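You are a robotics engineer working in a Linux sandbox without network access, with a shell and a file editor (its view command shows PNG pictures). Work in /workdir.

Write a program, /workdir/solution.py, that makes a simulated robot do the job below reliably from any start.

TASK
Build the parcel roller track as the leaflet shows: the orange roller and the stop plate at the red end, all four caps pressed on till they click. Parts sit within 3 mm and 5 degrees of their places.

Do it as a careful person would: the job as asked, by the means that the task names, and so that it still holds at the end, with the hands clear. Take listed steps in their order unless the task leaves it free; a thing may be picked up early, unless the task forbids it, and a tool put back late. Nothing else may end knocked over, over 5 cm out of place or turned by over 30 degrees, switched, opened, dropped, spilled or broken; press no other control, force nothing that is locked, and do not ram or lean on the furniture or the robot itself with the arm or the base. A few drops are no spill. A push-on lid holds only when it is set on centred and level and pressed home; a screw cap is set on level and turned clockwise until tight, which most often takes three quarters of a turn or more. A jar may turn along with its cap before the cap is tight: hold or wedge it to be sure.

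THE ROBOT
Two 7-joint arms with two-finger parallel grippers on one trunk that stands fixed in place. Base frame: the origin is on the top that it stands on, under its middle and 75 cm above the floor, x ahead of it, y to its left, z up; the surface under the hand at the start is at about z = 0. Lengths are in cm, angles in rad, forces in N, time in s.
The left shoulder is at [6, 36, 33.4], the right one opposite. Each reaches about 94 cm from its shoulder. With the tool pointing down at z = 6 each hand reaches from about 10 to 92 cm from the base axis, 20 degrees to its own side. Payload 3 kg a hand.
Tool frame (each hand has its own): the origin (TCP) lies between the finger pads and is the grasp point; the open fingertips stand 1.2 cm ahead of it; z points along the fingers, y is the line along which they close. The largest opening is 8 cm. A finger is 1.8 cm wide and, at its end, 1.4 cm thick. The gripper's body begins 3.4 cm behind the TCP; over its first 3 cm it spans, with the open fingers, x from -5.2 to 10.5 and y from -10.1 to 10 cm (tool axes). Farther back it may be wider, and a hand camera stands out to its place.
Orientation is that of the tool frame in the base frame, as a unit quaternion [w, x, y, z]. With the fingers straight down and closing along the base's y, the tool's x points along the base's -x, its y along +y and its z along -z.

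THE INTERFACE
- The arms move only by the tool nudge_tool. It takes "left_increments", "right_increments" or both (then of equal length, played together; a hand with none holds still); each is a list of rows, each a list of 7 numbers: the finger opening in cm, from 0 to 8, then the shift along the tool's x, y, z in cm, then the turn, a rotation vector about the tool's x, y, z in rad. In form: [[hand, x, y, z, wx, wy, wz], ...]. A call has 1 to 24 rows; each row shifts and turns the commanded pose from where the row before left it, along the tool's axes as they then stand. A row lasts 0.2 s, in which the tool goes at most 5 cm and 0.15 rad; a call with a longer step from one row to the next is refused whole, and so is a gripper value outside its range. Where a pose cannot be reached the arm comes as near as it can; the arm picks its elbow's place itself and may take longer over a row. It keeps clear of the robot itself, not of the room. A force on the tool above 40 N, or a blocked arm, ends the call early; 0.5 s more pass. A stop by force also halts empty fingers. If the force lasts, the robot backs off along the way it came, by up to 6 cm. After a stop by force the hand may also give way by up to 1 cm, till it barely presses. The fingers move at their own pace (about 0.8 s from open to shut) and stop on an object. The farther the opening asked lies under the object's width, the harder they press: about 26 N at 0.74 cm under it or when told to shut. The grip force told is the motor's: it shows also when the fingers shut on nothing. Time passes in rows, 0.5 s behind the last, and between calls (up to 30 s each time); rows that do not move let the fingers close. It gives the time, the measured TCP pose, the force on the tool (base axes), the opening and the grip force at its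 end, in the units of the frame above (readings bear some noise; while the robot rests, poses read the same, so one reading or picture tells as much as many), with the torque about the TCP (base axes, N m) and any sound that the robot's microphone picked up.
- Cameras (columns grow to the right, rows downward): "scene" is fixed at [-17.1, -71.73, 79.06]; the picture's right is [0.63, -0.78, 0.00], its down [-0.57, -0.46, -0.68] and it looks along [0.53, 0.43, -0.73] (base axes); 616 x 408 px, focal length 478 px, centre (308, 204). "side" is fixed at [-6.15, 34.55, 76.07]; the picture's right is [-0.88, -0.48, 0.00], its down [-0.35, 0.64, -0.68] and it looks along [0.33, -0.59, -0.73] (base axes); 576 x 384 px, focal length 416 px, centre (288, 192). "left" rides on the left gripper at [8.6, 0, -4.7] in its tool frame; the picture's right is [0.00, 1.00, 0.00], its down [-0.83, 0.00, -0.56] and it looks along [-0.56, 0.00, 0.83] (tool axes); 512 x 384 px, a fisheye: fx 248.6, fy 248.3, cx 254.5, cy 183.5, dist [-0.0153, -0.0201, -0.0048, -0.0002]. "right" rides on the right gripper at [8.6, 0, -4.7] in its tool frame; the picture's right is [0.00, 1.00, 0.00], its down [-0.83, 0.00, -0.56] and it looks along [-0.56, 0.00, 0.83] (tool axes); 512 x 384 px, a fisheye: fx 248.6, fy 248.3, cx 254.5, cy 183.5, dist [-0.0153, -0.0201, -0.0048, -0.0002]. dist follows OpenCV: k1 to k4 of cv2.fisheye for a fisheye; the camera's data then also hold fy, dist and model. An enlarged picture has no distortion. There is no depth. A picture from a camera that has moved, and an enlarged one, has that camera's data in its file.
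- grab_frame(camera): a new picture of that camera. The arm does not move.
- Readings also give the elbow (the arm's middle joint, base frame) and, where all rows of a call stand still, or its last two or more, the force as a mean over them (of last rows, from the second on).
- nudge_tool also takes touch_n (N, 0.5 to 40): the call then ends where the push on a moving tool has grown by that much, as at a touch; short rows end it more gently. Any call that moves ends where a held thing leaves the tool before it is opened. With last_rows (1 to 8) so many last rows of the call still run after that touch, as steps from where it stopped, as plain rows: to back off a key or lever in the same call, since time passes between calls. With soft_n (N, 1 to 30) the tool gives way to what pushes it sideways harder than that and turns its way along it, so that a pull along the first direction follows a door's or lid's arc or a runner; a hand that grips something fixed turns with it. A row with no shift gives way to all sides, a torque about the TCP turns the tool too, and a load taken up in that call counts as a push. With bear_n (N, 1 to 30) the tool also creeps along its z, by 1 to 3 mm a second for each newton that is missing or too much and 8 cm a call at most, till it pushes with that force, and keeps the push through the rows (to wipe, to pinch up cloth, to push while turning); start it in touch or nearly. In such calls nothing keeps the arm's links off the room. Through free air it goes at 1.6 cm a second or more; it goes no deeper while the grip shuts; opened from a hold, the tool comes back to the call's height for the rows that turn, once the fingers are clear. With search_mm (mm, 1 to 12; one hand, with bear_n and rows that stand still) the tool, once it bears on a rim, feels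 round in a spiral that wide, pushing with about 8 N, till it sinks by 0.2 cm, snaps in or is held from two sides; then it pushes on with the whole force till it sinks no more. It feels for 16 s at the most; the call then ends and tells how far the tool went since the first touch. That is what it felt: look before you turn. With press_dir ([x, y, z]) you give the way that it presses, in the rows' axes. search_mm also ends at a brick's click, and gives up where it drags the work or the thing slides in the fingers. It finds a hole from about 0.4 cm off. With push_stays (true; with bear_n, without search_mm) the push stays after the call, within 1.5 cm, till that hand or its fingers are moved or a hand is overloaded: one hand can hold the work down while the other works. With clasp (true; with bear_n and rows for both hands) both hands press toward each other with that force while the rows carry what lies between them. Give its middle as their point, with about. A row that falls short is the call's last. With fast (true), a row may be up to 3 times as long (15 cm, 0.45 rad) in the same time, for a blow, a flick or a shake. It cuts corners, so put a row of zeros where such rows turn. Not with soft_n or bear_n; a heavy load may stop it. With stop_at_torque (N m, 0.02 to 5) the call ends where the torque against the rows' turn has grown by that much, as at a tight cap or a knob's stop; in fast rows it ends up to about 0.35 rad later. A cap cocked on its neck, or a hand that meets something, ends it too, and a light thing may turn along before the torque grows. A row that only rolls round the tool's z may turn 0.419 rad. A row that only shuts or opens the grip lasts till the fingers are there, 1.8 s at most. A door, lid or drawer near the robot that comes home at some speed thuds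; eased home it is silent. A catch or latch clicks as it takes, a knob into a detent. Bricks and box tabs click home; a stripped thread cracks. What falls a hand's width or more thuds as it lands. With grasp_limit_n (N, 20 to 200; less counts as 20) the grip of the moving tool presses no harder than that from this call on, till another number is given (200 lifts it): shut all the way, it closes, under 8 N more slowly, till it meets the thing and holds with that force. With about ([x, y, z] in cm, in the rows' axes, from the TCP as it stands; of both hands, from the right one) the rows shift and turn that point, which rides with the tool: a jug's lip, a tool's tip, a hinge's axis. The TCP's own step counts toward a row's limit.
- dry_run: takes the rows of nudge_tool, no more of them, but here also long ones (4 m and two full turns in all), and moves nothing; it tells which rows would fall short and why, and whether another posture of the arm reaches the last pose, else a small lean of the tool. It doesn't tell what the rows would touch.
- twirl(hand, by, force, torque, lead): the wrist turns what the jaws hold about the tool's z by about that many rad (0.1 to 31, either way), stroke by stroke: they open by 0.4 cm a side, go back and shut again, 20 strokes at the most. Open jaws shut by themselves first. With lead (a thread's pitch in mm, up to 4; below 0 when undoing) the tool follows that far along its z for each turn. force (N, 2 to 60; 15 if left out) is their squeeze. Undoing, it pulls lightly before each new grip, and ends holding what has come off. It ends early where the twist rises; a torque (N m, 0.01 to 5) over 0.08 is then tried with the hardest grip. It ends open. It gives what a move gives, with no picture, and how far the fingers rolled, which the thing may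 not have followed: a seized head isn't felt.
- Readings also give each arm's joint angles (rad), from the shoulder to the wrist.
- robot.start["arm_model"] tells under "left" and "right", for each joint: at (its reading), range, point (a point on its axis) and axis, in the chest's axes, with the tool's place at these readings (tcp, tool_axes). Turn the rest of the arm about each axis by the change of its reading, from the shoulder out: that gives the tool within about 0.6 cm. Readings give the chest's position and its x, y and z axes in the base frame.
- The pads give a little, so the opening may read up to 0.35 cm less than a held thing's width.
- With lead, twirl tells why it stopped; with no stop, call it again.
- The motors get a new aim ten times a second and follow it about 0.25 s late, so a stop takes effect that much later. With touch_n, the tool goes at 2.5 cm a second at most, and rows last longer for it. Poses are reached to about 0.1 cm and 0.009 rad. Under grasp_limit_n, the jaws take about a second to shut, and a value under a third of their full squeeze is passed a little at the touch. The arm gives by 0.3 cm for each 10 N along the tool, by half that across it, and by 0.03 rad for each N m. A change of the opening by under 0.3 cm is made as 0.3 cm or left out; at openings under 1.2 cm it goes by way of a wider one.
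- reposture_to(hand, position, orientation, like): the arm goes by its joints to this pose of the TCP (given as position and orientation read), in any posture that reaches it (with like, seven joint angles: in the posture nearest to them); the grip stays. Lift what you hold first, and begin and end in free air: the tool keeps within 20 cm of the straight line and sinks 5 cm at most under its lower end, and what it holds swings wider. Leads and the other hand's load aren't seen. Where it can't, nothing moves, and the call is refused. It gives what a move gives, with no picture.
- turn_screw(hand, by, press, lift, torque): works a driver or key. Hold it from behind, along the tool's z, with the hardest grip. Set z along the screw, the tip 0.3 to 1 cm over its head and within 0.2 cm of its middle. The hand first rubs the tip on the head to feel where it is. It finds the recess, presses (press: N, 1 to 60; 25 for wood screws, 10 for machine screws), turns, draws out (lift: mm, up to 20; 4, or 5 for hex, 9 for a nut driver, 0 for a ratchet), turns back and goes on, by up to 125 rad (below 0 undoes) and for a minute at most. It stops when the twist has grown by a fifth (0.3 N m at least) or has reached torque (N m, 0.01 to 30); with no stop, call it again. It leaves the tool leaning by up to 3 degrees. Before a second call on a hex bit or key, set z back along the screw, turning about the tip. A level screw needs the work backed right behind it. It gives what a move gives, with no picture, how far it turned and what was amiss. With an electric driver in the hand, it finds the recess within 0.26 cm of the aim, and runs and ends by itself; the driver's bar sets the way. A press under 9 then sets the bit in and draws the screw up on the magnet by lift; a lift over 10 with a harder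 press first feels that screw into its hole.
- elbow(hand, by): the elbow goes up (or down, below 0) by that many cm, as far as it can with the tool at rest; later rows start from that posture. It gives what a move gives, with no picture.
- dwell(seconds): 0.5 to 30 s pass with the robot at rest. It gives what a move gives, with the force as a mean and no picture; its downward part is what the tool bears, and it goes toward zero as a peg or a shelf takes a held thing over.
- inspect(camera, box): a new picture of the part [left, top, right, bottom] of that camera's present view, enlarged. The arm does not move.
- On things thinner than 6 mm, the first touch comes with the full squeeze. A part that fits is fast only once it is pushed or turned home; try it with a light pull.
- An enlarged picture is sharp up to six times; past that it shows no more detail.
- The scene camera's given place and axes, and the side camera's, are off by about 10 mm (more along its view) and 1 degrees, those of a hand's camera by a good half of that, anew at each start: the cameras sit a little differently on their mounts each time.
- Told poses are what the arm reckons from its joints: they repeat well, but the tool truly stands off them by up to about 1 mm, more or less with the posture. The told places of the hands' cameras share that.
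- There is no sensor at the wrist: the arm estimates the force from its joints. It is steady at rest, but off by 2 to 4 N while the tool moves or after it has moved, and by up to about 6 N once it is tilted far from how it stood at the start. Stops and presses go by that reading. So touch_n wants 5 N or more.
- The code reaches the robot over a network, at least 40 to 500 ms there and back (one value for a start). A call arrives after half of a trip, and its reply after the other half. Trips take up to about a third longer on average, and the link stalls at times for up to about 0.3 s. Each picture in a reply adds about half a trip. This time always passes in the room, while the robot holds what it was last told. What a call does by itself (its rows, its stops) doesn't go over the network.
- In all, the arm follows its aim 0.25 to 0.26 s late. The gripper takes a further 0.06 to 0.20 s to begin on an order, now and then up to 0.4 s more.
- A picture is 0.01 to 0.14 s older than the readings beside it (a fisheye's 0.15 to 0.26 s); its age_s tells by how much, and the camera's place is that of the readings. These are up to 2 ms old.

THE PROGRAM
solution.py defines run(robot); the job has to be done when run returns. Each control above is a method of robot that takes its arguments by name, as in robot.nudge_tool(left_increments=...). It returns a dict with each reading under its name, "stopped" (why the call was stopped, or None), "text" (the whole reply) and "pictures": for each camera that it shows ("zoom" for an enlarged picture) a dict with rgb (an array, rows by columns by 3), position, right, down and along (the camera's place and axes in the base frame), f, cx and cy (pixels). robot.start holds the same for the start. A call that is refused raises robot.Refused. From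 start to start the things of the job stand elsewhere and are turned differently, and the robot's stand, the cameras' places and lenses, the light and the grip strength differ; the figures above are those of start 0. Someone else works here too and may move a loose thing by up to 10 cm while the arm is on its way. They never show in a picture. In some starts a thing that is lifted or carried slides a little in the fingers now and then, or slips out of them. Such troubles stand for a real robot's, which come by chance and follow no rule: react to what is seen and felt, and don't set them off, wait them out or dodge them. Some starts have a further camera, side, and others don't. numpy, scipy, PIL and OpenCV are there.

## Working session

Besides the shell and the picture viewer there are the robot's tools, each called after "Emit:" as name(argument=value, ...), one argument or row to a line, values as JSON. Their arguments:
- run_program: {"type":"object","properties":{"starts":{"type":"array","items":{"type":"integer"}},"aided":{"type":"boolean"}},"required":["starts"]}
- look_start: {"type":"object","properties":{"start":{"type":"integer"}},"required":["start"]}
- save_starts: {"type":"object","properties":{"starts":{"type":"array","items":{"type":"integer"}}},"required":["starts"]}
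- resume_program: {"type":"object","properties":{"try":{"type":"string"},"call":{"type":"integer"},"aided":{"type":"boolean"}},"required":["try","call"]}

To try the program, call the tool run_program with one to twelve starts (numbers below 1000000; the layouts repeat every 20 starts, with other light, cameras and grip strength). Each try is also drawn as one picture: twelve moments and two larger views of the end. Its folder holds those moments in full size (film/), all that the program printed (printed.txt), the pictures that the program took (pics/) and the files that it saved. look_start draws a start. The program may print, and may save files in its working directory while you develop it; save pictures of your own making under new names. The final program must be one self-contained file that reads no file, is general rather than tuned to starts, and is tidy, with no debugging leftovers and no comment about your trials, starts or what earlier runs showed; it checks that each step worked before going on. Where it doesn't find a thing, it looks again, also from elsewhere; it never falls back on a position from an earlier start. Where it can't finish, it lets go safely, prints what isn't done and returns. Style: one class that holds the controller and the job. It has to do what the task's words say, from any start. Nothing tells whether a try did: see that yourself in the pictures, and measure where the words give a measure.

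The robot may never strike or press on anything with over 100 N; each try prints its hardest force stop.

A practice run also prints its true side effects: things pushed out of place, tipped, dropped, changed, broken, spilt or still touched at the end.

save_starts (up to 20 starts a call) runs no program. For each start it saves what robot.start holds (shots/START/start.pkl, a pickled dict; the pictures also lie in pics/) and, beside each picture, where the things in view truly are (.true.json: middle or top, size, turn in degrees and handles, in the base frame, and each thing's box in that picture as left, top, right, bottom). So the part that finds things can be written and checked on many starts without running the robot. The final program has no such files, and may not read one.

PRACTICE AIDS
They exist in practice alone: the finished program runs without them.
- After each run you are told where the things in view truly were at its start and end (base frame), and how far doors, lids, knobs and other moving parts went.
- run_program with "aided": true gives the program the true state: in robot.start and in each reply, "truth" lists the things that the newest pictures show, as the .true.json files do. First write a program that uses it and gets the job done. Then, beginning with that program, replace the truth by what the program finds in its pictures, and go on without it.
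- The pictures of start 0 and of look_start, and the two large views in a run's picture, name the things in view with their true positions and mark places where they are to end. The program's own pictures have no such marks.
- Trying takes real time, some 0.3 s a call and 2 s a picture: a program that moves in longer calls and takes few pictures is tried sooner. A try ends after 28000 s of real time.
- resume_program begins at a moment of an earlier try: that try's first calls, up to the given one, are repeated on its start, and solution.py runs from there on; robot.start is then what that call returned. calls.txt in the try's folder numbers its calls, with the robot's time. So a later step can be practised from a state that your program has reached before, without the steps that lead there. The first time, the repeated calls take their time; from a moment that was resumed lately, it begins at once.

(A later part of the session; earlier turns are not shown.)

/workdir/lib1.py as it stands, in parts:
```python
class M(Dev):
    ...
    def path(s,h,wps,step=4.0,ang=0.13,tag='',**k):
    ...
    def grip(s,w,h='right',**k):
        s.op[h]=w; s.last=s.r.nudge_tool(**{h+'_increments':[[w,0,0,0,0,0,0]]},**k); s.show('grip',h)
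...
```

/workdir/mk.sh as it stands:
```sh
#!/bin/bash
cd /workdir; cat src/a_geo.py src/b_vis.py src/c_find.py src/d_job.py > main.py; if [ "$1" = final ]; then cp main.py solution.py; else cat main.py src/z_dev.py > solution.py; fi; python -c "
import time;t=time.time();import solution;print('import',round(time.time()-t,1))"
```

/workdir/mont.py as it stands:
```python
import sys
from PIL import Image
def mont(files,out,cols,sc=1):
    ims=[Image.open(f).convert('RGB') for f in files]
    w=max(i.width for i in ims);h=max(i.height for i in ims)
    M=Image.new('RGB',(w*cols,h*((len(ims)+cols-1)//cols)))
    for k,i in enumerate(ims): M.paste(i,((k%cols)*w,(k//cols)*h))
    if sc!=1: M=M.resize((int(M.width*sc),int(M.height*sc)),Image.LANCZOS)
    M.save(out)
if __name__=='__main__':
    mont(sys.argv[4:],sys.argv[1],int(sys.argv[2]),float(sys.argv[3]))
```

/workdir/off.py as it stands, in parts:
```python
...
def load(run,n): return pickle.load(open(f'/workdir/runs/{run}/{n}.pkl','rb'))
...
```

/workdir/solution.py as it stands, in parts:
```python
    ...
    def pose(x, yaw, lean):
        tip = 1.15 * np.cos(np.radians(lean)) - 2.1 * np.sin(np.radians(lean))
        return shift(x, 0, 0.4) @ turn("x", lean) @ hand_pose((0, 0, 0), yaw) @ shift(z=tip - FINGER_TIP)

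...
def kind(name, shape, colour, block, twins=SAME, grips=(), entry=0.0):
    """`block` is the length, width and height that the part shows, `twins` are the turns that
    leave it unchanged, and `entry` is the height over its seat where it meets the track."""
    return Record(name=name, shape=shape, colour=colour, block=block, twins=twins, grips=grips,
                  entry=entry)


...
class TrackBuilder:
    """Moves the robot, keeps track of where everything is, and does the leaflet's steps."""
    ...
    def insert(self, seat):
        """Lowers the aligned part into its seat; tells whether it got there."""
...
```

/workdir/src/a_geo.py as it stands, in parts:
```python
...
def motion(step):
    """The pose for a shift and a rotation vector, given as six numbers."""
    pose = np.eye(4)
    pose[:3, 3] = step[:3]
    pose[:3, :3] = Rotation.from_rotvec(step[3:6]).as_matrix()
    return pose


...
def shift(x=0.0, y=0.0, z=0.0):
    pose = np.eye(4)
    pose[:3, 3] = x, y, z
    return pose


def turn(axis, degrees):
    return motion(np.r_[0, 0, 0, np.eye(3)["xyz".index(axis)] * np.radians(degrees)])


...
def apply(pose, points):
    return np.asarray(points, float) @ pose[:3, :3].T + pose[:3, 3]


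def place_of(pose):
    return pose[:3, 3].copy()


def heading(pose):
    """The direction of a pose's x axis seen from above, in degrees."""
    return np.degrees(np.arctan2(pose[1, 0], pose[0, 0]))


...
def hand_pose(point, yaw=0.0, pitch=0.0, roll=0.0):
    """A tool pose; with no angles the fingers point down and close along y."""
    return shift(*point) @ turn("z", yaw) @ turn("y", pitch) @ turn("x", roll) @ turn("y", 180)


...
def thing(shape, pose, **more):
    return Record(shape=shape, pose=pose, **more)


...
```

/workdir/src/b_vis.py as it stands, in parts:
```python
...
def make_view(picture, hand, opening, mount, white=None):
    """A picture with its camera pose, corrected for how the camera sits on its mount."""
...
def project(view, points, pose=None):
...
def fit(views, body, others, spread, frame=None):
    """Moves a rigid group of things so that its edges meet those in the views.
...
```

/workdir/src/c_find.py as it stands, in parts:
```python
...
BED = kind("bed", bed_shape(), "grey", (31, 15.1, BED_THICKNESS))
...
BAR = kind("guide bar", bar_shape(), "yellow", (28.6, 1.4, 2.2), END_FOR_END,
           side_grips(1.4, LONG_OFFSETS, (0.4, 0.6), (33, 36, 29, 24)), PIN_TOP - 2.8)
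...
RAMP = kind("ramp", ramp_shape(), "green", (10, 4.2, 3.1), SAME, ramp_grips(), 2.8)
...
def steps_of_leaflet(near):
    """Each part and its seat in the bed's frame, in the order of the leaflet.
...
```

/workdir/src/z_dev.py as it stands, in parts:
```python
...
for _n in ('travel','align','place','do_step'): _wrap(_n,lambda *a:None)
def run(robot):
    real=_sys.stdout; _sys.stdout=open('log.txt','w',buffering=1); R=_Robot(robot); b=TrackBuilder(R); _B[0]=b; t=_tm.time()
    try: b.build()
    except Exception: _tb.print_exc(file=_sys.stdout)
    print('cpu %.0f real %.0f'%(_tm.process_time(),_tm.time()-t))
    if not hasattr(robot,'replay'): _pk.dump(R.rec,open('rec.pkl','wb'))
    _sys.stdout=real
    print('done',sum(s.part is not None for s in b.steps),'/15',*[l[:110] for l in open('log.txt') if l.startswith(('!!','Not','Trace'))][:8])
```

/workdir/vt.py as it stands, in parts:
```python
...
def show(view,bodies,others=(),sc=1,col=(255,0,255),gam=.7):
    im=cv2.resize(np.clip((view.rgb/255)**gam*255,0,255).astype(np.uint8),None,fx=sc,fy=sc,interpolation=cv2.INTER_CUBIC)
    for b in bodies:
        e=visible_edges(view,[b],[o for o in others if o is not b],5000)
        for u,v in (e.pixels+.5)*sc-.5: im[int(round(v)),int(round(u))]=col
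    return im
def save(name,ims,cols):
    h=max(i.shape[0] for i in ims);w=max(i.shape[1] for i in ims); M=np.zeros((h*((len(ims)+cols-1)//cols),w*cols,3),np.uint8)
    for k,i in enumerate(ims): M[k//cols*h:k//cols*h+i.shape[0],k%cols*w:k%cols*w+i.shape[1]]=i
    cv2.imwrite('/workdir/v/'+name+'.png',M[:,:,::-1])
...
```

```bash
cd /workdir && grep -n "workable_plan" runs/015_start0/log.txt | tail -4; awk '/workable_plan ramp/{f=1} f' runs/015_start0/log.txt | cut -c1-230 | sed 's/ J\[[^]]*\]//'
```

```text
133:workable_plan blue roller[22.37 -45.72 2.22] y0.2 t0.2 cost 3.0 take[21.52 -45.72 2.82][0 30 0] put[22.76 -15.66 4.10][0 30 0] hold[-1.04 0.00 0.10] 
151:workable_plan ramp[39.15 -33.10 2.33] y-90.3 t0.0 cost 3.0 take[39.17 -29.60 2.78][90 0 0] put[27.07 -11.58 3.70][-0 0 1] hold[3.50 -0.00 0.45] 
169:workable_plan stop plate[40.27 -13.62 4.05] y90.3 t0.5 cost 0.7 take[40.24 -13.47 6.60][90 33 -1] put[23.68 -36.04 7.14][-0 33 -0] hold[-1.25 0.00 2.23] 
232:workable_plan guide bar[29.74 11.38 1.96] y-0.0 t0.1 cost 3.1 take[32.22 11.38 2.80][-0 36 0] put[17.76 -21.64 6.33][91 36 1] hold[1.51 0.00 2.14] 
workable_plan ramp[39.15 -33.10 2.33] y-90.3 t0.0 cost 3.0 take[39.17 -29.60 2.78][90 0 0] put[27.07 -11.58 3.70][-0 0 1] hold[3.50 -0.00 0.45] 
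  #162 233s [39.24 -29.65 8.80][90 0 0] F[-0 -1 -1] op5.31/0 
  #164 235s [39.19 -29.68 6.21][90 0 -0] F[1 -1 -1] op5.31/0 
  #165 237s [39.21 -29.71 2.68][90 -0 0] F[0 -1 -1] op5.31/0 
  #166 239s [39.21 -29.70 2.68][90 -0 0] F[0 -2 -1] op4.17/26 
  #167 241s [39.18 -29.75 5.20][90 -0 0] F[1 0 -3] op4.17/26 
pick True 1.00/233  T[39.2, -33.1, 4.6] y0.0 t0 
  #169 246s [27.15 -11.49 7.78][-0 0 1] F[0 -0 -1] op4.17/26 
locate_held 0.85/196 0.86/196 ramp[23.69 -11.56 7.35] y-179.9 t0.7 grip[3.45 -0.08 0.45][179.8 0.0 0.1] T[23.8, -11.5, 7.2] y-90.0 t1 
locate_track 0.70/450 [23.48 -24.44 1.41] y-90.0 t0.3 
  #171 248s [26.96 -11.75 6.67][-0 0 0] F[0 1 -1] op4.17/26 
locate_held 0.84/195 ramp[23.53 -11.78 6.26] y179.7 t0.1 grip[3.42 -0.06 0.42][179.9 0.0 0.2] T[23.6, -11.7, 6.1] y-90.0 t0 
locate_track 0.69/450 [23.51 -24.45 1.46] y-90.1 t0.2 
  #173 250s [27.01 -11.66 5.76][-0 0 0] F[-1 0 -0] op4.17/26 stopped in row 5 (right hand): TOUCH
insert True h2.37 
  #174 251s [27.02 -11.67 5.78][-0 0 -0] F[-1 -0 -0] op4.65/0 
  #175 253s [26.98 -11.71 10.74][-0 0 0] F[-1 0 -1] op4.65/0 
seated True 0.97/214 ramp[23.54 -11.49 3.05] y-179.9 t0.5 off[0.01 0.28 0.08] T[23.6, -11.4, 3.0] y-90.0 t0 
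workable_plan stop plate[40.27 -13.62 4.05] y90.3 t0.5 cost 0.7 take[40.24 -13.47 6.60][90 33 -1] put[23.68 -36.04 7.14][-0 33 -0] hold[-1.25 0.00 2.23] 
  #179 259s [40.18 -13.40 12.54][90 33 -0] F[-1 -1 -1] op1.65/0 
  #181 260s [40.37 -13.55 10.08][90 33 -0] F[-1 0 -1] op1.65/0 
  #182 263s [40.28 -13.44 6.55][89 33 -1] F[-0 -1 -0] op1.65/0 
  #183 264s [40.28 -13.44 6.55][89 33 -1] F[-0 -1 0] op0.60/26 
  #184 266s [40.36 -13.43 9.01][89 33 -1] F[-0 -1 -2] op0.60/26 
pick True 1.00/129  T[40.4, -13.5, 6.4] y0.0 t1 
  #186 271s [23.58 -35.97 11.35][-0 34 -0] F[0 -1 -1] op0.60/26 
locate_held 0.99/116 0.99/116 stop plate[23.40 -36.08 8.81] y-0.3 t1.3 grip[-1.26 -0.11 2.21][0.4 32.5 0.3] T[23.4, -36.0, 8.7] y-90.0 t1 
locate_track 0.84/450 [23.53 -24.11 1.47] y-89.9 t0.2 
  #188 273s [23.76 -35.71 10.32][0 33 0] F[1 -0 2] op0.60/26 
locate_held 1.00/108 stop plate[23.64 -35.75 7.99] y0.5 t1.2 grip[-1.15 -0.05 2.03][-0.7 31.8 -0.7] T[23.6, -35.7, 7.7] y-90.0 t0 
locate_track 0.82/450 [23.55 -24.10 1.50] y-89.9 t0.3 
  #190 274s [23.65 -35.67 10.11][-1 32 -1] F[0 -0 2] op0.60/26 
locate_held 0.97/76 stop plate[23.55 -35.76 7.51] y-0.2 t0.6 grip[-1.29 -0.07 2.26][0.0 32.3 0.2] T[23.6, -35.7, 7.5] y-90.0 t1 
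locate_track 0.82/450 [23.54 -24.10 1.48] y-89.9 t0.4 
  #192 276s [23.75 -35.56 10.36][0 33 0] F[0 -1 0] op0.60/26 
locate_held 1.00/108 stop plate[23.63 -35.60 7.68] y0.4 t0.7 grip[-1.34 -0.05 2.33][-0.2 31.9 -0.2] T[23.7, -35.5, 7.7] y-90.0 t0 
locate_track 0.83/450 [23.55 -24.09 1.49] y-89.9 t0.4 
  #194 277s [23.74 -35.72 10.44][-0 33 0] F[0 0 0] op0.60/26 
locate_held 0.97/71 stop plate[23.52 -35.78 7.57] y-0.1 t1.7 grip[-1.36 -0.07 2.53][0.2 30.9 0.6] T[23.7, -35.7, 7.8] y-90.0 t0 
locate_track 0.83/450 [23.56 -24.10 1.48] y-89.9 t0.4 
  #196 278s [23.80 -35.65 10.52][0 31 1] F[-1 1 -2] op0.60/26 
  #197 281s [23.73 -35.67 8.51][-0 31 0] F[1 0 -2] op0.60/26 stopped in row 9 (right hand): TOUCH
insert False h1.09 
  #198 283s [23.75 -35.69 11.56][0 31 0] F[-1 0 -2] op0.60/26 
locate_held 0.87/123 stop plate[23.79 -35.69 8.70] y0.1 t1.5 grip[-1.50 -0.02 2.43][-0.3 29.4 0.1] T[23.8, -35.7, 8.9] y-90.0 t3 
locate_track 0.86/450 [23.54 -24.04 1.50] y-89.9 t0.4 
  #200 284s [23.46 -35.75 10.55][0 30 1] F[-0 1 -1] op0.60/26 
locate_held 0.91/110 stop plate[23.27 -35.76 7.75] y0.5 t1.5 grip[-1.23 -0.04 2.53][-0.7 28.4 -0.2] T[23.5, -35.7, 7.9] y-90.0 t4 
locate_track 0.86/450 [23.53 -24.08 1.52] y-89.9 t0.5 
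  #202 286s [23.80 -35.59 10.52][-0 29 -0] F[-1 -1 -1] op0.60/26 
locate_held 0.99/71 stop plate[23.81 -35.64 7.68] y0.0 t3.2 grip[-1.39 -0.04 2.48][-0.0 32.3 0.2] T[23.9, -35.6, 7.9] y-90.0 t4 
locate_track 0.83/450 [23.52 -24.09 1.50] y-89.9 t0.5 
  #204 288s [23.75 -35.75 10.60][-0 33 1] F[0 0 -2] op0.60/26 
locate_held 0.98/108 stop plate[23.55 -35.79 7.86] y0.1 t2.1 grip[-1.30 -0.06 2.41][-0.7 30.7 -0.3] T[23.7, -35.7, 8.0] y-90.0 t1 
locate_track 0.84/450 [23.54 -24.10 1.49] y-89.9 t0.6 
  #206 289s [23.76 -35.69 10.48][-0 31 0] F[2 0 -2] op0.60/26 
locate_held 0.82/95 stop plate[23.81 -35.73 7.69] y0.1 t3.2 grip[-1.49 -0.05 2.36][-0.6 28.0 -0.3] T[23.8, -35.7, 7.9] y-90.0 t2 
locate_track 0.83/450 [23.55 -24.10 1.49] y-90.0 t0.6 
  #208 291s [23.46 -35.60 10.57][-1 28 -0] F[2 -1 -1] op0.60/26 
  #209 293s [23.39 -35.70 8.23][-0 28 0] F[0 -0 -1] op0.60/26 stopped in row 10 (right hand): TOUCH
insert False h0.91 
  #210 296s [23.39 -35.67 11.47][-0 29 0] F[0 -1 -2] op0.60/26 
locate_held 0.91/110 stop plate[23.57 -35.72 8.50] y0.2 t0.6 grip[-1.59 -0.05 2.52][-0.5 28.1 0.0] T[23.5, -35.7, 8.9] y-90.0 t5 
locate_track 0.86/450 [23.55 -24.09 1.51] y-89.9 t0.6 
  #212 297s [23.45 -35.64 10.71][-0 28 0] F[-1 -0 -2] op0.60/26 
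locate_held 0.93/112 stop plate[23.23 -35.65 7.67] y0.3 t2.2 grip[-1.24 -0.03 2.78][-0.9 26.1 -0.2] T[23.6, -35.6, 8.1] y-90.0 t6 
locate_track 0.83/450 [23.53 -24.08 1.52] y-90.0 t0.6 
  #214 298s [23.71 -35.70 10.82][-1 27 -0] F[0 -1 -1] op0.60/26 
locate_held 0.92/114 stop plate[23.42 -35.76 7.67] y-0.1 t0.8 grip[-1.17 -0.06 2.94][-0.4 26.4 0.5] T[23.9, -35.7, 8.2] y-91.0 t7 
locate_track 0.85/450 [23.54 -24.07 1.52] y-89.9 t0.7 
  #216 300s [23.99 -35.63 10.92][-0 27 1] F[0 -1 -1] op0.60/26 
locate_held 0.88/101 stop plate[23.86 -35.63 7.67] y0.2 t0.5 grip[-1.35 -0.04 2.96][-0.5 26.7 0.1] T[24.2, -35.6, 8.3] y-90.0 t7 
locate_track 0.86/450 [23.55 -24.08 1.51] y-89.9 t0.7 
  #218 301s [23.82 -35.75 10.99][-1 27 0] F[1 -1 -2] op0.60/26 
locate_held 0.88/101 stop plate[23.67 -35.76 7.80] y-0.0 t1.2 grip[-1.33 -0.03 2.91][-1.0 26.0 -0.2] T[24.0, -35.7, 8.4] y-91.0 t7 
locate_track 0.86/450 [23.56 -24.09 1.51] y-89.9 t0.7 
  #220 305s [23.66 -35.66 8.08][-0 27 0] F[0 -0 1] op0.60/26 stopped in row 13 (right hand): TOUCH
insert True h0.32 
  #221 306s [23.70 -35.62 8.08][-0 27 0] F[0 0 1] op1.11/0 
  #222 308s [23.69 -35.65 13.11][-0 27 0] F[0 0 -1] op1.11/0 
seated True 0.91/161 stop plate[23.45 -35.69 4.67] y-0.3 t0.7 off[0.16 0.06 0.12] T[23.8, -35.7, 5.4] y-90.0 t9 
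workable_plan guide bar[29.74 11.38 1.96] y-0.0 t0.1 cost 3.1 take[32.22 11.38 2.80][-0 36 0] put[17.76 -21.64 6.33][91 36 1] hold[1.51 0.00 2.14] 
  #226 312s [32.19 11.36 8.78][0 36 -0] F[0 0 -1] op2.49/0 
  #228 314s [32.35 11.53 6.26][-0 36 0] F[1 0 -1] op2.49/0 
  #229 317s [32.41 11.50 2.77][-0 36 -0] F[-0 1 -1] op2.49/0 
  #230 318s [32.41 11.51 2.78][-0 36 -0] F[-0 1 -1] op1.38/26 
  #231 320s [32.40 11.50 5.30][-0 36 -0] F[1 1 -2] op1.38/26 
pick True 0.99/225  T[29.8, 11.5, 4.2] y0.0 t0 
  #233 325s [17.74 -21.64 10.98][90 36 1] F[-0 0 -2] op1.38/26 
locate_held 1.00/183 1.00/183 guide bar[17.72 -24.47 10.00] y90.3 t1.5 grip[1.74 0.01 2.44][-0.2 36.9 0.1] T[17.7, -24.2, 9.9] y90.0 t1 
locate_track 0.77/450 [23.53 -24.26 1.51] y-90.0 t0.7 
  #235 326s [17.76 -21.42 10.15][91 37 1] F[0 -1 -2] op1.38/26 
locate_held 1.00/185 guide bar[17.74 -24.37 9.21] y90.3 t0.6 grip[1.79 0.01 2.53][-0.2 36.9 0.1] T[17.7, -24.0, 9.1] y90.0 t1 
locate_track 0.74/450 [23.53 -24.23 1.56] y-90.1 t0.7 
  #237 328s [17.73 -21.23 10.30][90 37 1] F[1 -1 -1] op1.38/26 
locate_held 1.00/185 guide bar[17.68 -24.26 9.35] y89.8 t1.1 grip[1.84 0.01 2.59][-0.2 36.9 0.1] T[17.7, -23.8, 9.3] y90.0 t1 
locate_track 0.77/450 [23.52 -24.27 1.57] y-90.1 t0.8 
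  #239 329s [17.77 -21.19 10.26][90 37 1] F[0 -1 -1] op1.38/26 
locate_held 1.00/185 guide bar[17.75 -24.22 9.29] y89.7 t0.4 grip[1.82 -0.02 2.61][-0.1 37.0 0.1] T[17.8, -23.8, 9.2] y90.0 t1 
locate_track 0.78/450 [23.52 -24.24 1.56] y-90.2 t0.9 
  #241 331s [17.72 -21.27 9.56][90 38 1] F[0 -1 0] op1.38/26 stopped in row 6 (right hand): TOUCH
locate_held 0.99/185 guide bar[17.69 -24.25 8.51] y89.8 t0.9 grip[1.73 -0.01 2.64][-0.1 38.0 0.1] T[17.7, -23.9, 8.5] y90.0 t1 
insert False h2.98 
  #243 333s [17.74 -21.24 11.22][90 37 1] F[-1 -1 -2] op1.38/26 
locate_held 1.00/185 guide bar[17.66 -24.22 10.22] y89.7 t0.9 grip[1.77 0.05 2.60][0.0 38.1 0.2] T[17.7, -23.8, 10.2] y90.0 t1 
locate_track 0.78/450 [23.53 -24.23 1.53] y-90.1 t1.0 
  #245 334s [17.81 -21.07 10.27][91 38 1] F[-0 1 -3] op1.38/26 
locate_held 1.00/185 guide bar[17.76 -24.08 9.26] y89.7 t1.2 grip[1.74 0.01 2.66][-0.1 38.0 0.1] T[17.8, -23.7, 9.2] y90.0 t1 
locate_track 0.76/450 [23.53 -24.26 1.54] y-90.2 t1.0 
  #247 336s [17.80 -21.21 10.35][91 39 1] F[-1 1 -3] op1.38/26 
locate_held 1.00/183 guide bar[17.74 -24.21 9.36] y90.2 t1.3 grip[1.72 0.04 2.65][-0.2 37.9 -0.1] T[17.8, -23.8, 9.3] y90.0 t1 
locate_track 0.76/450 [23.51 -24.23 1.57] y-90.3 t1.0 
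  #249 337s [17.87 -21.15 10.31][90 39 1] F[-0 0 -2] op1.38/26 
locate_held 0.99/185 guide bar[17.80 -24.17 9.33] y89.7 t1.2 grip[1.74 0.04 2.65][-0.2 37.9 -0.1] T[17.8, -23.8, 9.3] y90.0 t1 
locate_track 0.79/450 [23.51 -24.23 1.56] y-90.3 t1.1 
  #251 338s [17.78 -21.08 10.35][90 38 1] F[-0 0 -2] op1.38/26 
locate_held 1.00/185 guide bar[17.70 -24.10 9.35] y89.4 t0.9 grip[1.75 0.02 2.65][-0.2 38.1 -0.0] T[17.7, -23.7, 9.3] y89.0 t1 
locate_track 0.76/450 [23.52 -24.25 1.56] y-90.3 t1.0 
  #253 340s [17.77 -21.07 10.33][90 38 1] F[-0 0 -2] op1.38/26 
  #254 341s [17.72 -21.09 9.68][90 38 1] F[-1 -1 -2] op1.38/26 stopped in row 6 (right hand): TOUCH
locate_held 0.95/185 guide bar[17.64 -24.10 8.64] y89.2 t1.0 grip[1.71 0.01 2.69][-0.1 39.0 0.0] T[17.7, -23.7, 8.6] y89.0 t0 
insert False h3.10 
  #256 343s [17.76 -21.16 11.23][90 39 1] F[-0 0 -3] op1.38/26 
locate_held 0.99/185 guide bar[17.69 -24.20 10.21] y89.2 t0.9 grip[1.72 0.01 2.71][0.0 39.0 0.0] T[17.7, -23.8, 10.2] y89.0 t1 
locate_track 0.78/450 [23.57 -24.25 1.50] y-90.1 t1.1 
  #258 345s [17.88 -21.04 10.29][91 39 1] F[-1 -0 -3] op1.38/26 
locate_held 1.00/183 guide bar[17.84 -24.07 9.24] y90.2 t1.0 grip[1.69 0.03 2.73][-0.0 39.1 0.0] T[17.9, -23.7, 9.2] y90.0 t1 
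locate_track 0.78/450 [23.53 -24.23 1.54] y-90.3 t1.1 
  #260 346s [17.81 -21.13 10.34][91 40 1] F[-2 -0 -2] op1.38/26 
locate_held 1.00/185 guide bar[17.74 -24.17 9.35] y89.7 t1.5 grip[1.71 0.03 2.70][-0.2 38.9 -0.2] T[17.8, -23.7, 9.3] y90.0 t1 
locate_track 0.77/450 [23.57 -24.23 1.52] y-90.3 t1.1 
  #262 348s [17.80 -21.04 9.70][90 39 1] F[-2 -1 -1] op1.38/26 stopped in row 6 (right hand): TOUCH
locate_held 0.99/183 guide bar[17.74 -24.05 8.61] y89.8 t0.7 grip[1.65 0.04 2.74][0.0 39.6 0.0] T[17.8, -23.7, 8.6] y90.0 t0 
insert False h3.10 
  #264 350s [17.79 -21.06 11.24][90 40 1] F[-1 -0 -2] op1.38/26 
locate_held 1.00/183 guide bar[17.70 -24.09 10.22] y89.3 t0.7 grip[1.66 0.03 2.73][-0.1 39.7 0.2] T[17.7, -23.7, 10.2] y89.0 t1 
locate_track 0.77/450 [23.54 -24.24 1.53] y-90.2 t1.2 
  #266 351s [17.85 -21.09 10.33][91 40 1] F[0 2 -2] op1.38/25 
locate_held 1.00/183 guide bar[17.80 -24.11 9.30] y89.8 t1.0 grip[1.65 0.02 2.74][0.2 39.5 0.3] T[17.8, -23.7, 9.3] y90.0 t1 
locate_track 0.75/450 [23.55 -24.23 1.52] y-90.3 t1.2 
  #268 353s [17.84 -21.05 9.74][91 40 1] F[-0 0 -1] op1.38/26 stopped in row 5 (right hand): TOUCH
locate_held 1.00/183 guide bar[17.79 -24.06 8.70] y89.9 t0.7 grip[1.64 0.02 2.73][0.3 39.9 0.5] T[17.8, -23.7, 8.7] y90.0 t1 
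insert False h3.17 
  #270 355s [17.87 -21.09 11.25][91 40 1] F[-0 -1 -2] op1.38/26 
!! place #270 the part does not go into its seat 1.00/183
guide bar: the part does not go into its seat
Not done: the part does not go into its seat ['guide bar', 'guide bar', 'cap', 'cap', 'cap', 'cap']
cpu 22 real 549
```

View /workdir/runs/015_start0/film.png

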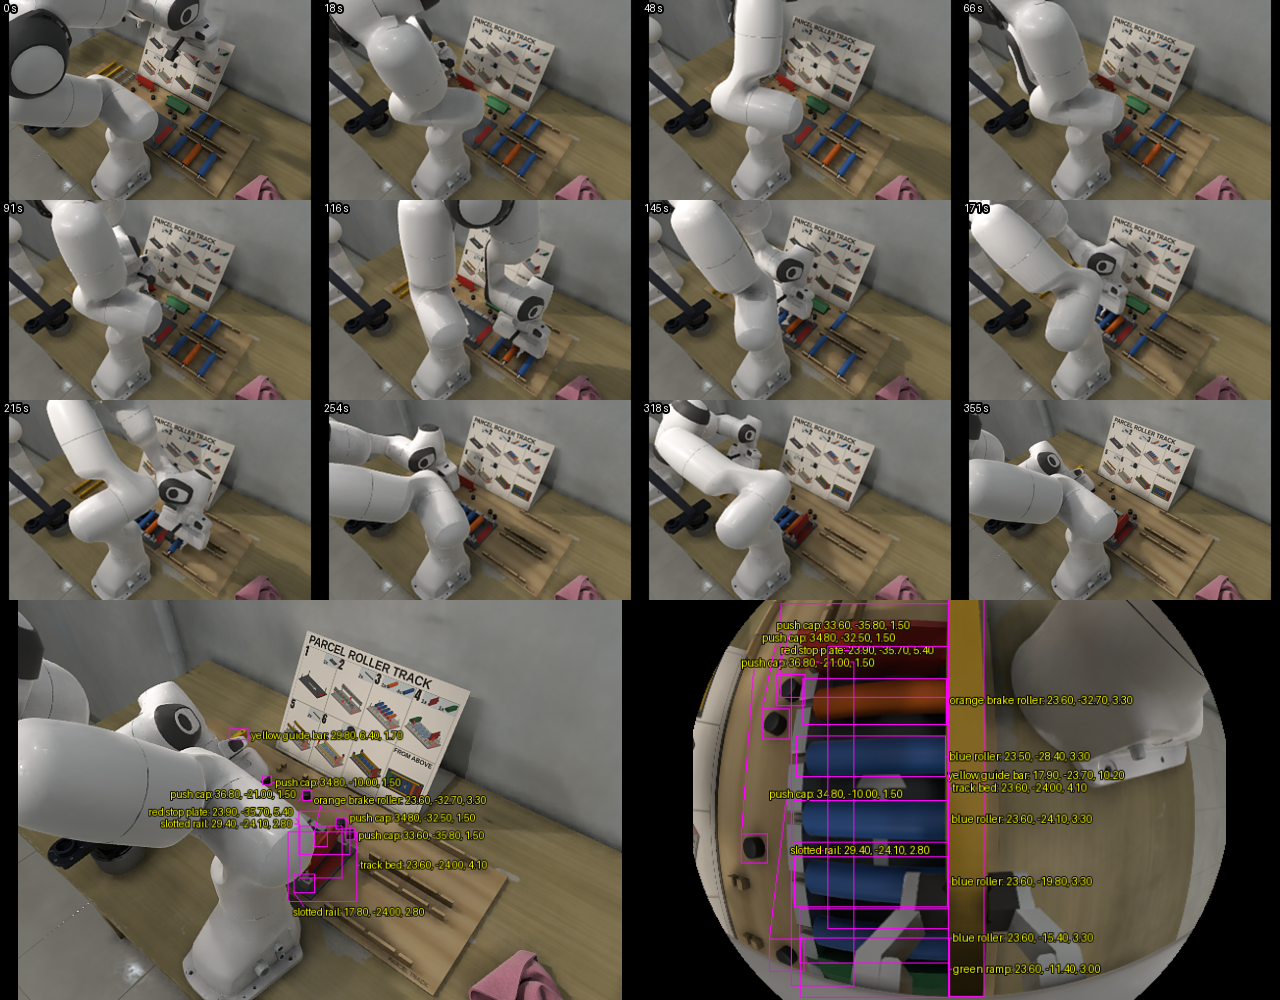

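```bash
cd /workdir && python - <<'E'
s=open('src/z_dev.py').read()
s=s.replace("def run(robot):","""_SNAP=[]; _look=TrackBuilder.look
def look(s,*a,**k):
    v=_look(s,*a,**k); out=s.robot.rec[-1][2]
    _SNAP.append(dict(n=s.robot.n,why=_sys._getframe(1).f_code.co_name,pic=list(out['pictures'].values())[0],hand=s.hand,opening=s.opening,mount=s.mount,white=s.white,
        bed=None if s.bed is None else s.bed.pose.copy(),leaflet=None if s.leaflet is None else s.leaflet.pose.copy(),grip=None if s.grip is None else s.grip.copy(),
        parts=[(p.kind.name,p.pose.copy(),'held' if p is s.held else 'placed' if any(p is t.part for t in s.steps) else 'loose') for p in s.parts],truth=_TR[0]))
    return v
TrackBuilder.look=look
def run(robot):""")
s=s.replace("if not hasattr(robot,'replay'): _pk.dump(R.rec,open('rec.pkl','wb'))","_pk.dump(_SNAP,open('snap.pkl','wb'))\n    _pk.dump([(n,k,o if isinstance(o,str) else {a:b for a,b in o.items() if a!='pictures'}) for n,k,o in R.rec],open('calls.pkl','wb'))")
open('src/z_dev.py','w').write(s)
E
./mk.sh; ls -la runs/015_start0 | head -20; du -sh runs/015_start0; df -h . | tail -1
cat > rp.py <<'E'
import pickle,sys,os
sys.path.insert(0,'/workdir')
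import solution
d=sys.argv[1]; rec=pickle.load(open(d+'/rec.pkl','rb'))
class Refused(Exception): pass
class R:
    replay=True
    def __init__(s): s.start=rec[0][2]; s.i=0; s.Refused=Refused
    def __getattr__(s,name):
        def call(**k):
            s.i+=1; n,kk,o=rec[s.i]; assert n==name,(s.i,n,name)
            if isinstance(o,str): raise Refused(o)
            return o
        return call
os.makedirs('/tmp/rp',exist_ok=True); os.chdir('/tmp/rp'); solution.run(R())
E
python rp.py runs/015_start0 && cp /tmp/rp/snap.pkl runs/015_start0/ && cat vt.py; python -c "
import pickle;r=pickle.load(open('runs/015_start0/rec.pkl','rb'));t=r[234][2]['truth'];print(t if not isinstance(t,dict) else (t.keys(),t['things'][:3]))"
```

```text
import 0.7
total 1668
drwxr-xr-x  4 agent agent    4096 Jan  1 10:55 .
drwxr-xr-x 36 agent agent    4096 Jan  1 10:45 ..
-rw-r--r--  1 agent agent    5673 Jan  1  1970 calls.txt
drwxr-xr-x  2 agent agent    4096 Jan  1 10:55 film
-rw-r--r--  1 agent agent 1581948 Jan  1  1970 film.png
-rw-r--r--  1 agent agent   28283 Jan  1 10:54 log.txt
drwxr-xr-x  2 agent agent    4096 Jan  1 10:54 pics
-rw-r--r--  1 agent agent     171 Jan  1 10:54 printed.txt
-rw-r--r--  1 agent agent   58751 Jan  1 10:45 solution.py
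37M	runs/015_start0
/dev/vda        252G  2.6G   79G   4% /Traceback (most recent call last):
  File "/workdir/rp.py", line 4, in <module>
    d=sys.argv[1]; rec=pickle.load(open(d+'/rec.pkl','rb'))
                                   ~~~~^^^^^^^^^^^^^^^^^^^
FileNotFoundError: [Errno 2] No such file or directory: 'runs/015_start0/rec.pkl'
Traceback (most recent call last):
  File "<string>", line 2, in <module>
    import pickle;r=pickle.load(open('runs/015_start0/rec.pkl','rb'));t=r[234][2]['truth'];print(t if not isinstance(t,dict) else (t.keys(),t['things'][:3]))
                                ~~~~^^^^^^^^^^^^^^^^^^^^^^^^^^^^^^^^
FileNotFoundError: [Errno 2] No such file or directory: 'runs/015_start0/rec.pkl'
```

```bash
cd /workdir && ls runs/015_start0/pics | wc -l; ls runs/015_start0/pics | tail -8; cat runs/015_start0/pics/$(ls runs/015_start0/pics | grep json | tail -1) | head -c 900; echo; find runs -name "*.pkl" -printf "%s %p\n" | sort -n | tail -3; cat runs/015_start0/printed.txt; tail -3 runs/015_start0/calls.txt; cat vt.py
```

```text
172
299_zoom.json
299_zoom.png
301_zoom.json
301_zoom.png
303_zoom.json
303_zoom.png
306_zoom.json
306_zoom.png
{"position": [18.01, -24.68, 18.91], "right": [-0.9998, 0.0033, 0.0197], "down": [0.0013, 0.995, -0.1], "along": [-0.0199, -0.0999, -0.9948], "f": 236.6, "cx": 251.6, "cy": 377.1, "age_s": 0.16}
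787297 runs/013_start0/pinz.pkl
787297 runs/013_start0/underz.pkl
787297 runs/014_start0/az.pkl
done 9 /15 !! place #270 the part does not go into its seat 1.00/183
 Not done: the part does not go into its seat ['guide bar', 'guide bar', 'cap', 'cap', 'cap', 'cap']

268 353.3 s nudge_tool
269 353.4 s inspect
270 355.1 s nudge_tool
import pickle,glob,os,sys,time
exec(open('/workdir/src/a_geo.py').read()+open('/workdir/src/b_vis.py').read()+open('/workdir/src/c_find.py').read())
np.set_printoptions(precision=3,suppress=True,linewidth=200)
def ld(run,n,mount=np.eye(4),white=None,op=8):
    p=pickle.load(open(f'/workdir/runs/{run}/{n}.pkl','rb')); H=np.eye(4); H[:3,3],H[:3,:3]=p['right_pose']
    return make_view(p,H,op,mount,white)
def tr(run,n): return pickle.load(open(f'/workdir/runs/{run}/{n}.truth','rb'))
def show(view,bodies,others=(),sc=1,col=(255,0,255),gam=.7):
    im=cv2.resize(np.clip((view.rgb/255)**gam*255,0,255).astype(np.uint8),None,fx=sc,fy=sc,interpolation=cv2.INTER_CUBIC)
    for b in bodies:
        e=visible_edges(view,[b],[o for o in others if o is not b],5000)
        for u,v in (e.pixels+.5)*sc-.5: im[int(round(v)),int(round(u))]=col
    return im
def save(name,ims,cols):
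    h=max(i.shape[0] for i in ims);w=max(i.shape[1] for i in ims); M=np.zeros((h*((len(ims)+cols-1)//cols),w*cols,3),np.uint8)
    for k,i in enumerate(ims): M[k//cols*h:k//cols*h+i.shape[0],k%cols*w:k%cols*w+i.shape[1]]=i
    cv2.imwrite('/workdir/v/'+name+'.png',M[:,:,::-1])
RUNS=['012_start%d'%i for i in (2,3,4,5,7,8,9,10,11,12)]+['011_start1']
BP=shift(23.6,-24,1.4)@turn('z',-90)
```

```bash
cd /workdir && ls runs/015_start0/pics | grep png | tr '\n' ' '; grep -E "inspect|grab" runs/015_start0/calls.txt | awk '{printf "%s ",$1}'
```

```text
000_left.png 000_right.png 000_scene.png 000_side.png 006_right.png 010_zoom.png 013_zoom.png 016_zoom.png 020_zoom.png 023_zoom.png 026_zoom.png 030_right.png 034_right.png 037_right.png 043_zoom.png 052_zoom.png 054_zoom.png 056_zoom.png 059_zoom.png 064_zoom.png 069_zoom.png 078_zoom.png 080_zoom.png 082_zoom.png 087_zoom.png 092_zoom.png 100_zoom.png 103_zoom.png 108_zoom.png 112_zoom.png 121_zoom.png 123_zoom.png 128_zoom.png 132_zoom.png 140_zoom.png 143_zoom.png 147_zoom.png 152_zoom.png 160_zoom.png 162_zoom.png 164_zoom.png 168_zoom.png 173_zoom.png 181_zoom.png 183_zoom.png 188_zoom.png 192_zoom.png 200_zoom.png 202_zoom.png 206_zoom.png 211_zoom.png 219_zoom.png 221_zoom.png 223_zoom.png 225_zoom.png 227_zoom.png 231_zoom.png 233_zoom.png 236_zoom.png 238_zoom.png 240_zoom.png 244_zoom.png 246_zoom.png 248_zoom.png 250_zoom.png 253_zoom.png 257_zoom.png 261_zoom.png 269_zoom.png 271_zoom.png 273_zoom.png 275_zoom.png 277_zoom.png 279_zoom.png 281_zoom.png 284_zoom.png 286_zoom.png 288_zoom.png 291_zoom.png 293_zoom.png 295_zoom.png 297_zoom.png 299_zoom.png 301_zoom.png 303_zoom.png 306_zoom.png 5 8 11 14 17 20 23 26 29 32 36 43 45 47 49 53 57 64 66 68 72 76 83 85 89 93 100 102 106 110 117 119 123 127 134 136 138 142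 146 153 155 159 163 170 172 176 180 187 189 191 193 195 199 201 203 205 207 211 213 215 217 219 223 227 234 236 238 240 242 244 246 248 250 252 255 257 259 261 263 265 267 269 
```

```bash
cd /workdir && P=runs/015_start0/pics; python mont.py v/a.png 3 0.85 $P/052_zoom.png $P/121_zoom.png $P/200_zoom.png $P/221_zoom.png $P/257_zoom.png $P/271_zoom.png
```

```text
(no output)
```

View /workdir/v/a.png

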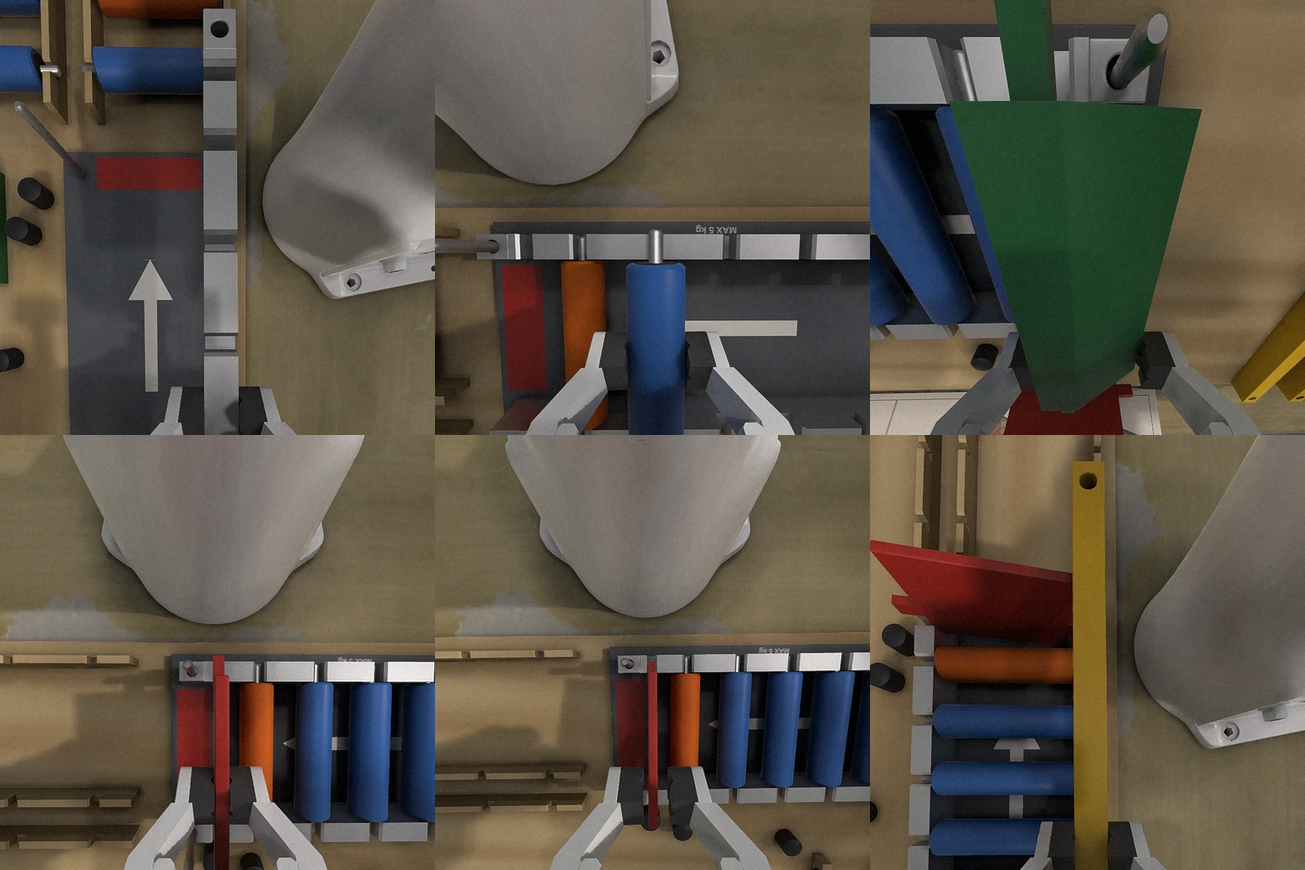

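```bash
cd /workdir && cat > t1.py <<'E'
from vt import *
import json
from PIL import Image
def lp(n,run='015_start0'):
    p=json.load(open(f'runs/{run}/pics/{n}.json')); p['rgb']=np.array(Image.open(f'runs/{run}/pics/{n}.png').convert('RGB')); return p
for n in ('261_zoom','269_zoom','271_zoom','273_zoom'):
    p=lp(n); im=p['rgb'].astype(float); print(n,p['f'],p['cx'],p['cy'],p['position'],p['along'])
    if n=='261_zoom': continue
    out=[]
    for v in range(40,440,40):
        row=im[v-6:v+7].mean(0); c=np.linalg.norm(row[2:]-row[:-2],axis=1)
        r=[]
        for a,b in ((232,246),(268,284)):
            k=a+np.argmax(c[a:b]); w=c[k-2:k+3]; r.append(1+k+(w*np.arange(-2,3)).sum()/w.sum())
        out.append('%d:%.1f/%.1f=%.1f'%(v,r[0],r[1],r[1]-r[0]))
    print(' '.join(out))
p=lp('269_zoom'); cv2.imwrite('v/a.png',cv2.resize(p['rgb'][0:130,190:320,::-1],None,fx=5,fy=5,interpolation=cv2.INTER_NEAREST))
E
python t1.py
```

```text
261_zoom 236.6 251.6 377.1 [28.07, 11.26, 17.69] [-0.0339, -0.0008, -0.9994]
269_zoom 236.6 251.6 377.1 [17.83, -26.0, 19.79] [-0.0104, -0.0208, -0.9997]
40:237.2/275.1=37.9 80:237.8/275.6=37.8 120:238.1/275.9=37.8 160:238.2/276.1=38.0 200:238.3/276.8=38.6 240:238.4/277.1=38.8 280:238.9/277.9=39.0 320:239.0/278.2=39.1 360:239.1/278.7=39.6 400:239.4/279.4=40.0
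271_zoom 236.6 251.6 377.1 [17.88, -25.51, 19.11] [-0.0134, -0.0474, -0.9988]
40:237.3/275.1=37.8 80:237.9/275.7=37.7 120:238.0/275.9=37.9 160:238.1/276.1=38.0 200:238.2/276.9=38.6 240:238.4/277.2=38.8 280:238.9/278.0=39.1 320:239.1/278.2=39.1 360:239.2/278.5=39.3 400:239.4/278.9=39.5
273_zoom 236.6 251.6 377.1 [17.88, -25.32, 19.26] [-0.0204, -0.052, -0.9984]
40:237.6/283.2=45.6 80:237.9/283.8=45.9 120:238.0/275.9=37.9 160:238.2/276.2=38.0 200:238.3/276.9=38.6 240:238.6/277.3=38.7 280:238.9/278.0=39.1 320:239.0/278.1=39.1 360:239.3/278.7=39.4 400:239.2/278.8=39.6
```

View /workdir/v/a.png

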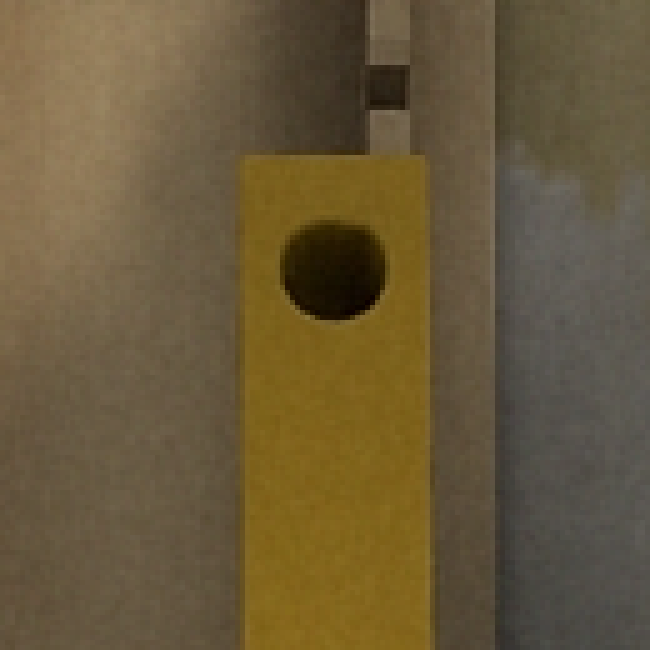

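```bash
cd /workdir && cat >> vt.py <<'E'
import json
from PIL import Image
def lp(n,run='015_start0'):
    p=json.load(open(f'/workdir/runs/{run}/pics/{n}.json')); p['rgb']=np.array(Image.open(f'/workdir/runs/{run}/pics/{n}.png').convert('RGB')); return p
E
cat > t1.py <<'E'
from vt import *
mount=motion(np.array([-0.297,0.240,0.379,-0.008,0.004,0.003]))
H=hand_pose((17.74,-21.64,10.98),90,36,1)
v=make_view(lp('269_zoom'),H,1.38,mount)
print(v.pose)
for y in (-24.47,-24.3):
  for t in (-1,1,1.5):
    P=shift(17.72,y,10.0)@turn('z',90.3)@turn('y',t)
    print(y,t,project(v,apply(P,[(-14.3,-.7,1.1),(-14.3,.7,1.1),(-13.4,0,1.1),(2,-.7,1.1),(2,.7,1.1)])).ravel())
for t in (-1,0,1):
    P=shift(17.72,-24.3,10.0)@turn('z',90.3)@turn('y',t)
    f=fit([v],[thing(BAR.shape,P)],[],(.25,.06,.25,.015,.05,.015),H@shift(z=.3)); print(f.support,place_of(f.pose),f.pose[2,0],apply(f.pose,[(-13.4,0,1.1),(13.4,0,1.1)]).ravel())
E
python t1.py; grep -n "^2[56][0-9] \|^23[0-9] " runs/015_start0/calls.txt | head -3
```

```text
[[ -1.      0.002  -0.014  18.123]
 [  0.002   1.     -0.013 -25.768]
 [  0.014  -0.013  -1.     19.403]
 [  0.      0.      0.      1.   ]]
-24.47 -1 [237.39   26.676 275.349  27.214 256.594  50.328 240.134 474.617 280.352 474.088]
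-24.47 1 [236.741   6.283 277.004   6.904 257.08   32.667 240.209 474.923 280.091 474.397]
-24.47 1.5 [236.567   0.881 277.45    1.524 257.21   28.016 240.228 474.986 280.026 474.461]
-24.3 -1 [237.397  31.206 275.365  31.733 256.606  54.873 240.141 479.537 280.37  478.995]
-24.3 1 [236.747  11.083 277.022  11.692 257.092  37.465 240.217 479.802 280.109 479.264]
-24.3 1.5 [236.573   5.753 277.468   6.385 257.223  32.882 240.235 479.854 280.044 479.317]
1.0 [ 17.729 -24.534   9.974] 0.025397346647271106 [ 17.794 -37.957  10.733  17.667 -11.166  11.414]
1.0 [ 17.729 -24.533   9.965] 0.02473844973697345 [ 17.794 -37.956  10.733  17.668 -11.164  11.396]
1.0 [ 17.729 -24.533   9.971] 0.02519033887504759 [ 17.793 -37.956  10.733  17.668 -11.165  11.409]
230:230 317.8 s nudge_tool
231:231 319.6 s nudge_tool
232:232 319.9 s dry_run
```

```bash
cd /workdir && cat > t1.py <<'E'
from vt import *
mount=motion(np.array([-0.297,0.240,0.379,-0.008,0.004,0.003]))
bed=shift(23.56,-24.12,1.49)@turn('z',-90)
st=steps_of_leaflet(-1)
ims=[]
for n,H,op,k,held in (('200_zoom',hand_pose((27.15,-11.49,7.78),0,0,1),4.17,7,thing(RAMP.shape,shift(23.69,-11.56,7.35)@turn('z',180))),('269_zoom',hand_pose((17.74,-21.64,10.98),90,36,1),1.38,8,thing(BAR.shape,shift(17.72,-24.3,10.0)@turn('z',90.3)@turn('y',-1)))):
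    v=make_view(lp(n),H,op,mount)
    B=[thing(BED.shape,bed)]+[thing(s.kind.shape,bed@s.seat) for s in st[:k]]
    for m in (3,len(B)):
        f=fit([v],B[:m],B[m:]+[held],(.1,.1,.03,.0005,.0005,.004)); print(n,m,f.support,f.seen,place_of(f.pose),heading(f.pose))
    ims.append(show(v,B+[held],B+[held],1.3))
save('a',ims,2)
E
python t1.py
```

```text
200_zoom 3 0.8025751072961373 264 [ 23.505 -24.161   1.5  ] -89.99034991108141
200_zoom 8 0.7857142857142857 450 [ 23.498 -24.175   1.516] -90.03588927457425
269_zoom 3 0.5467128027681661 450 [ 23.6   -24.172   1.478] -90.04095231114505
269_zoom 9 0.7344632768361582 450 [ 23.599 -24.25    1.473] -90.07170928543559
```

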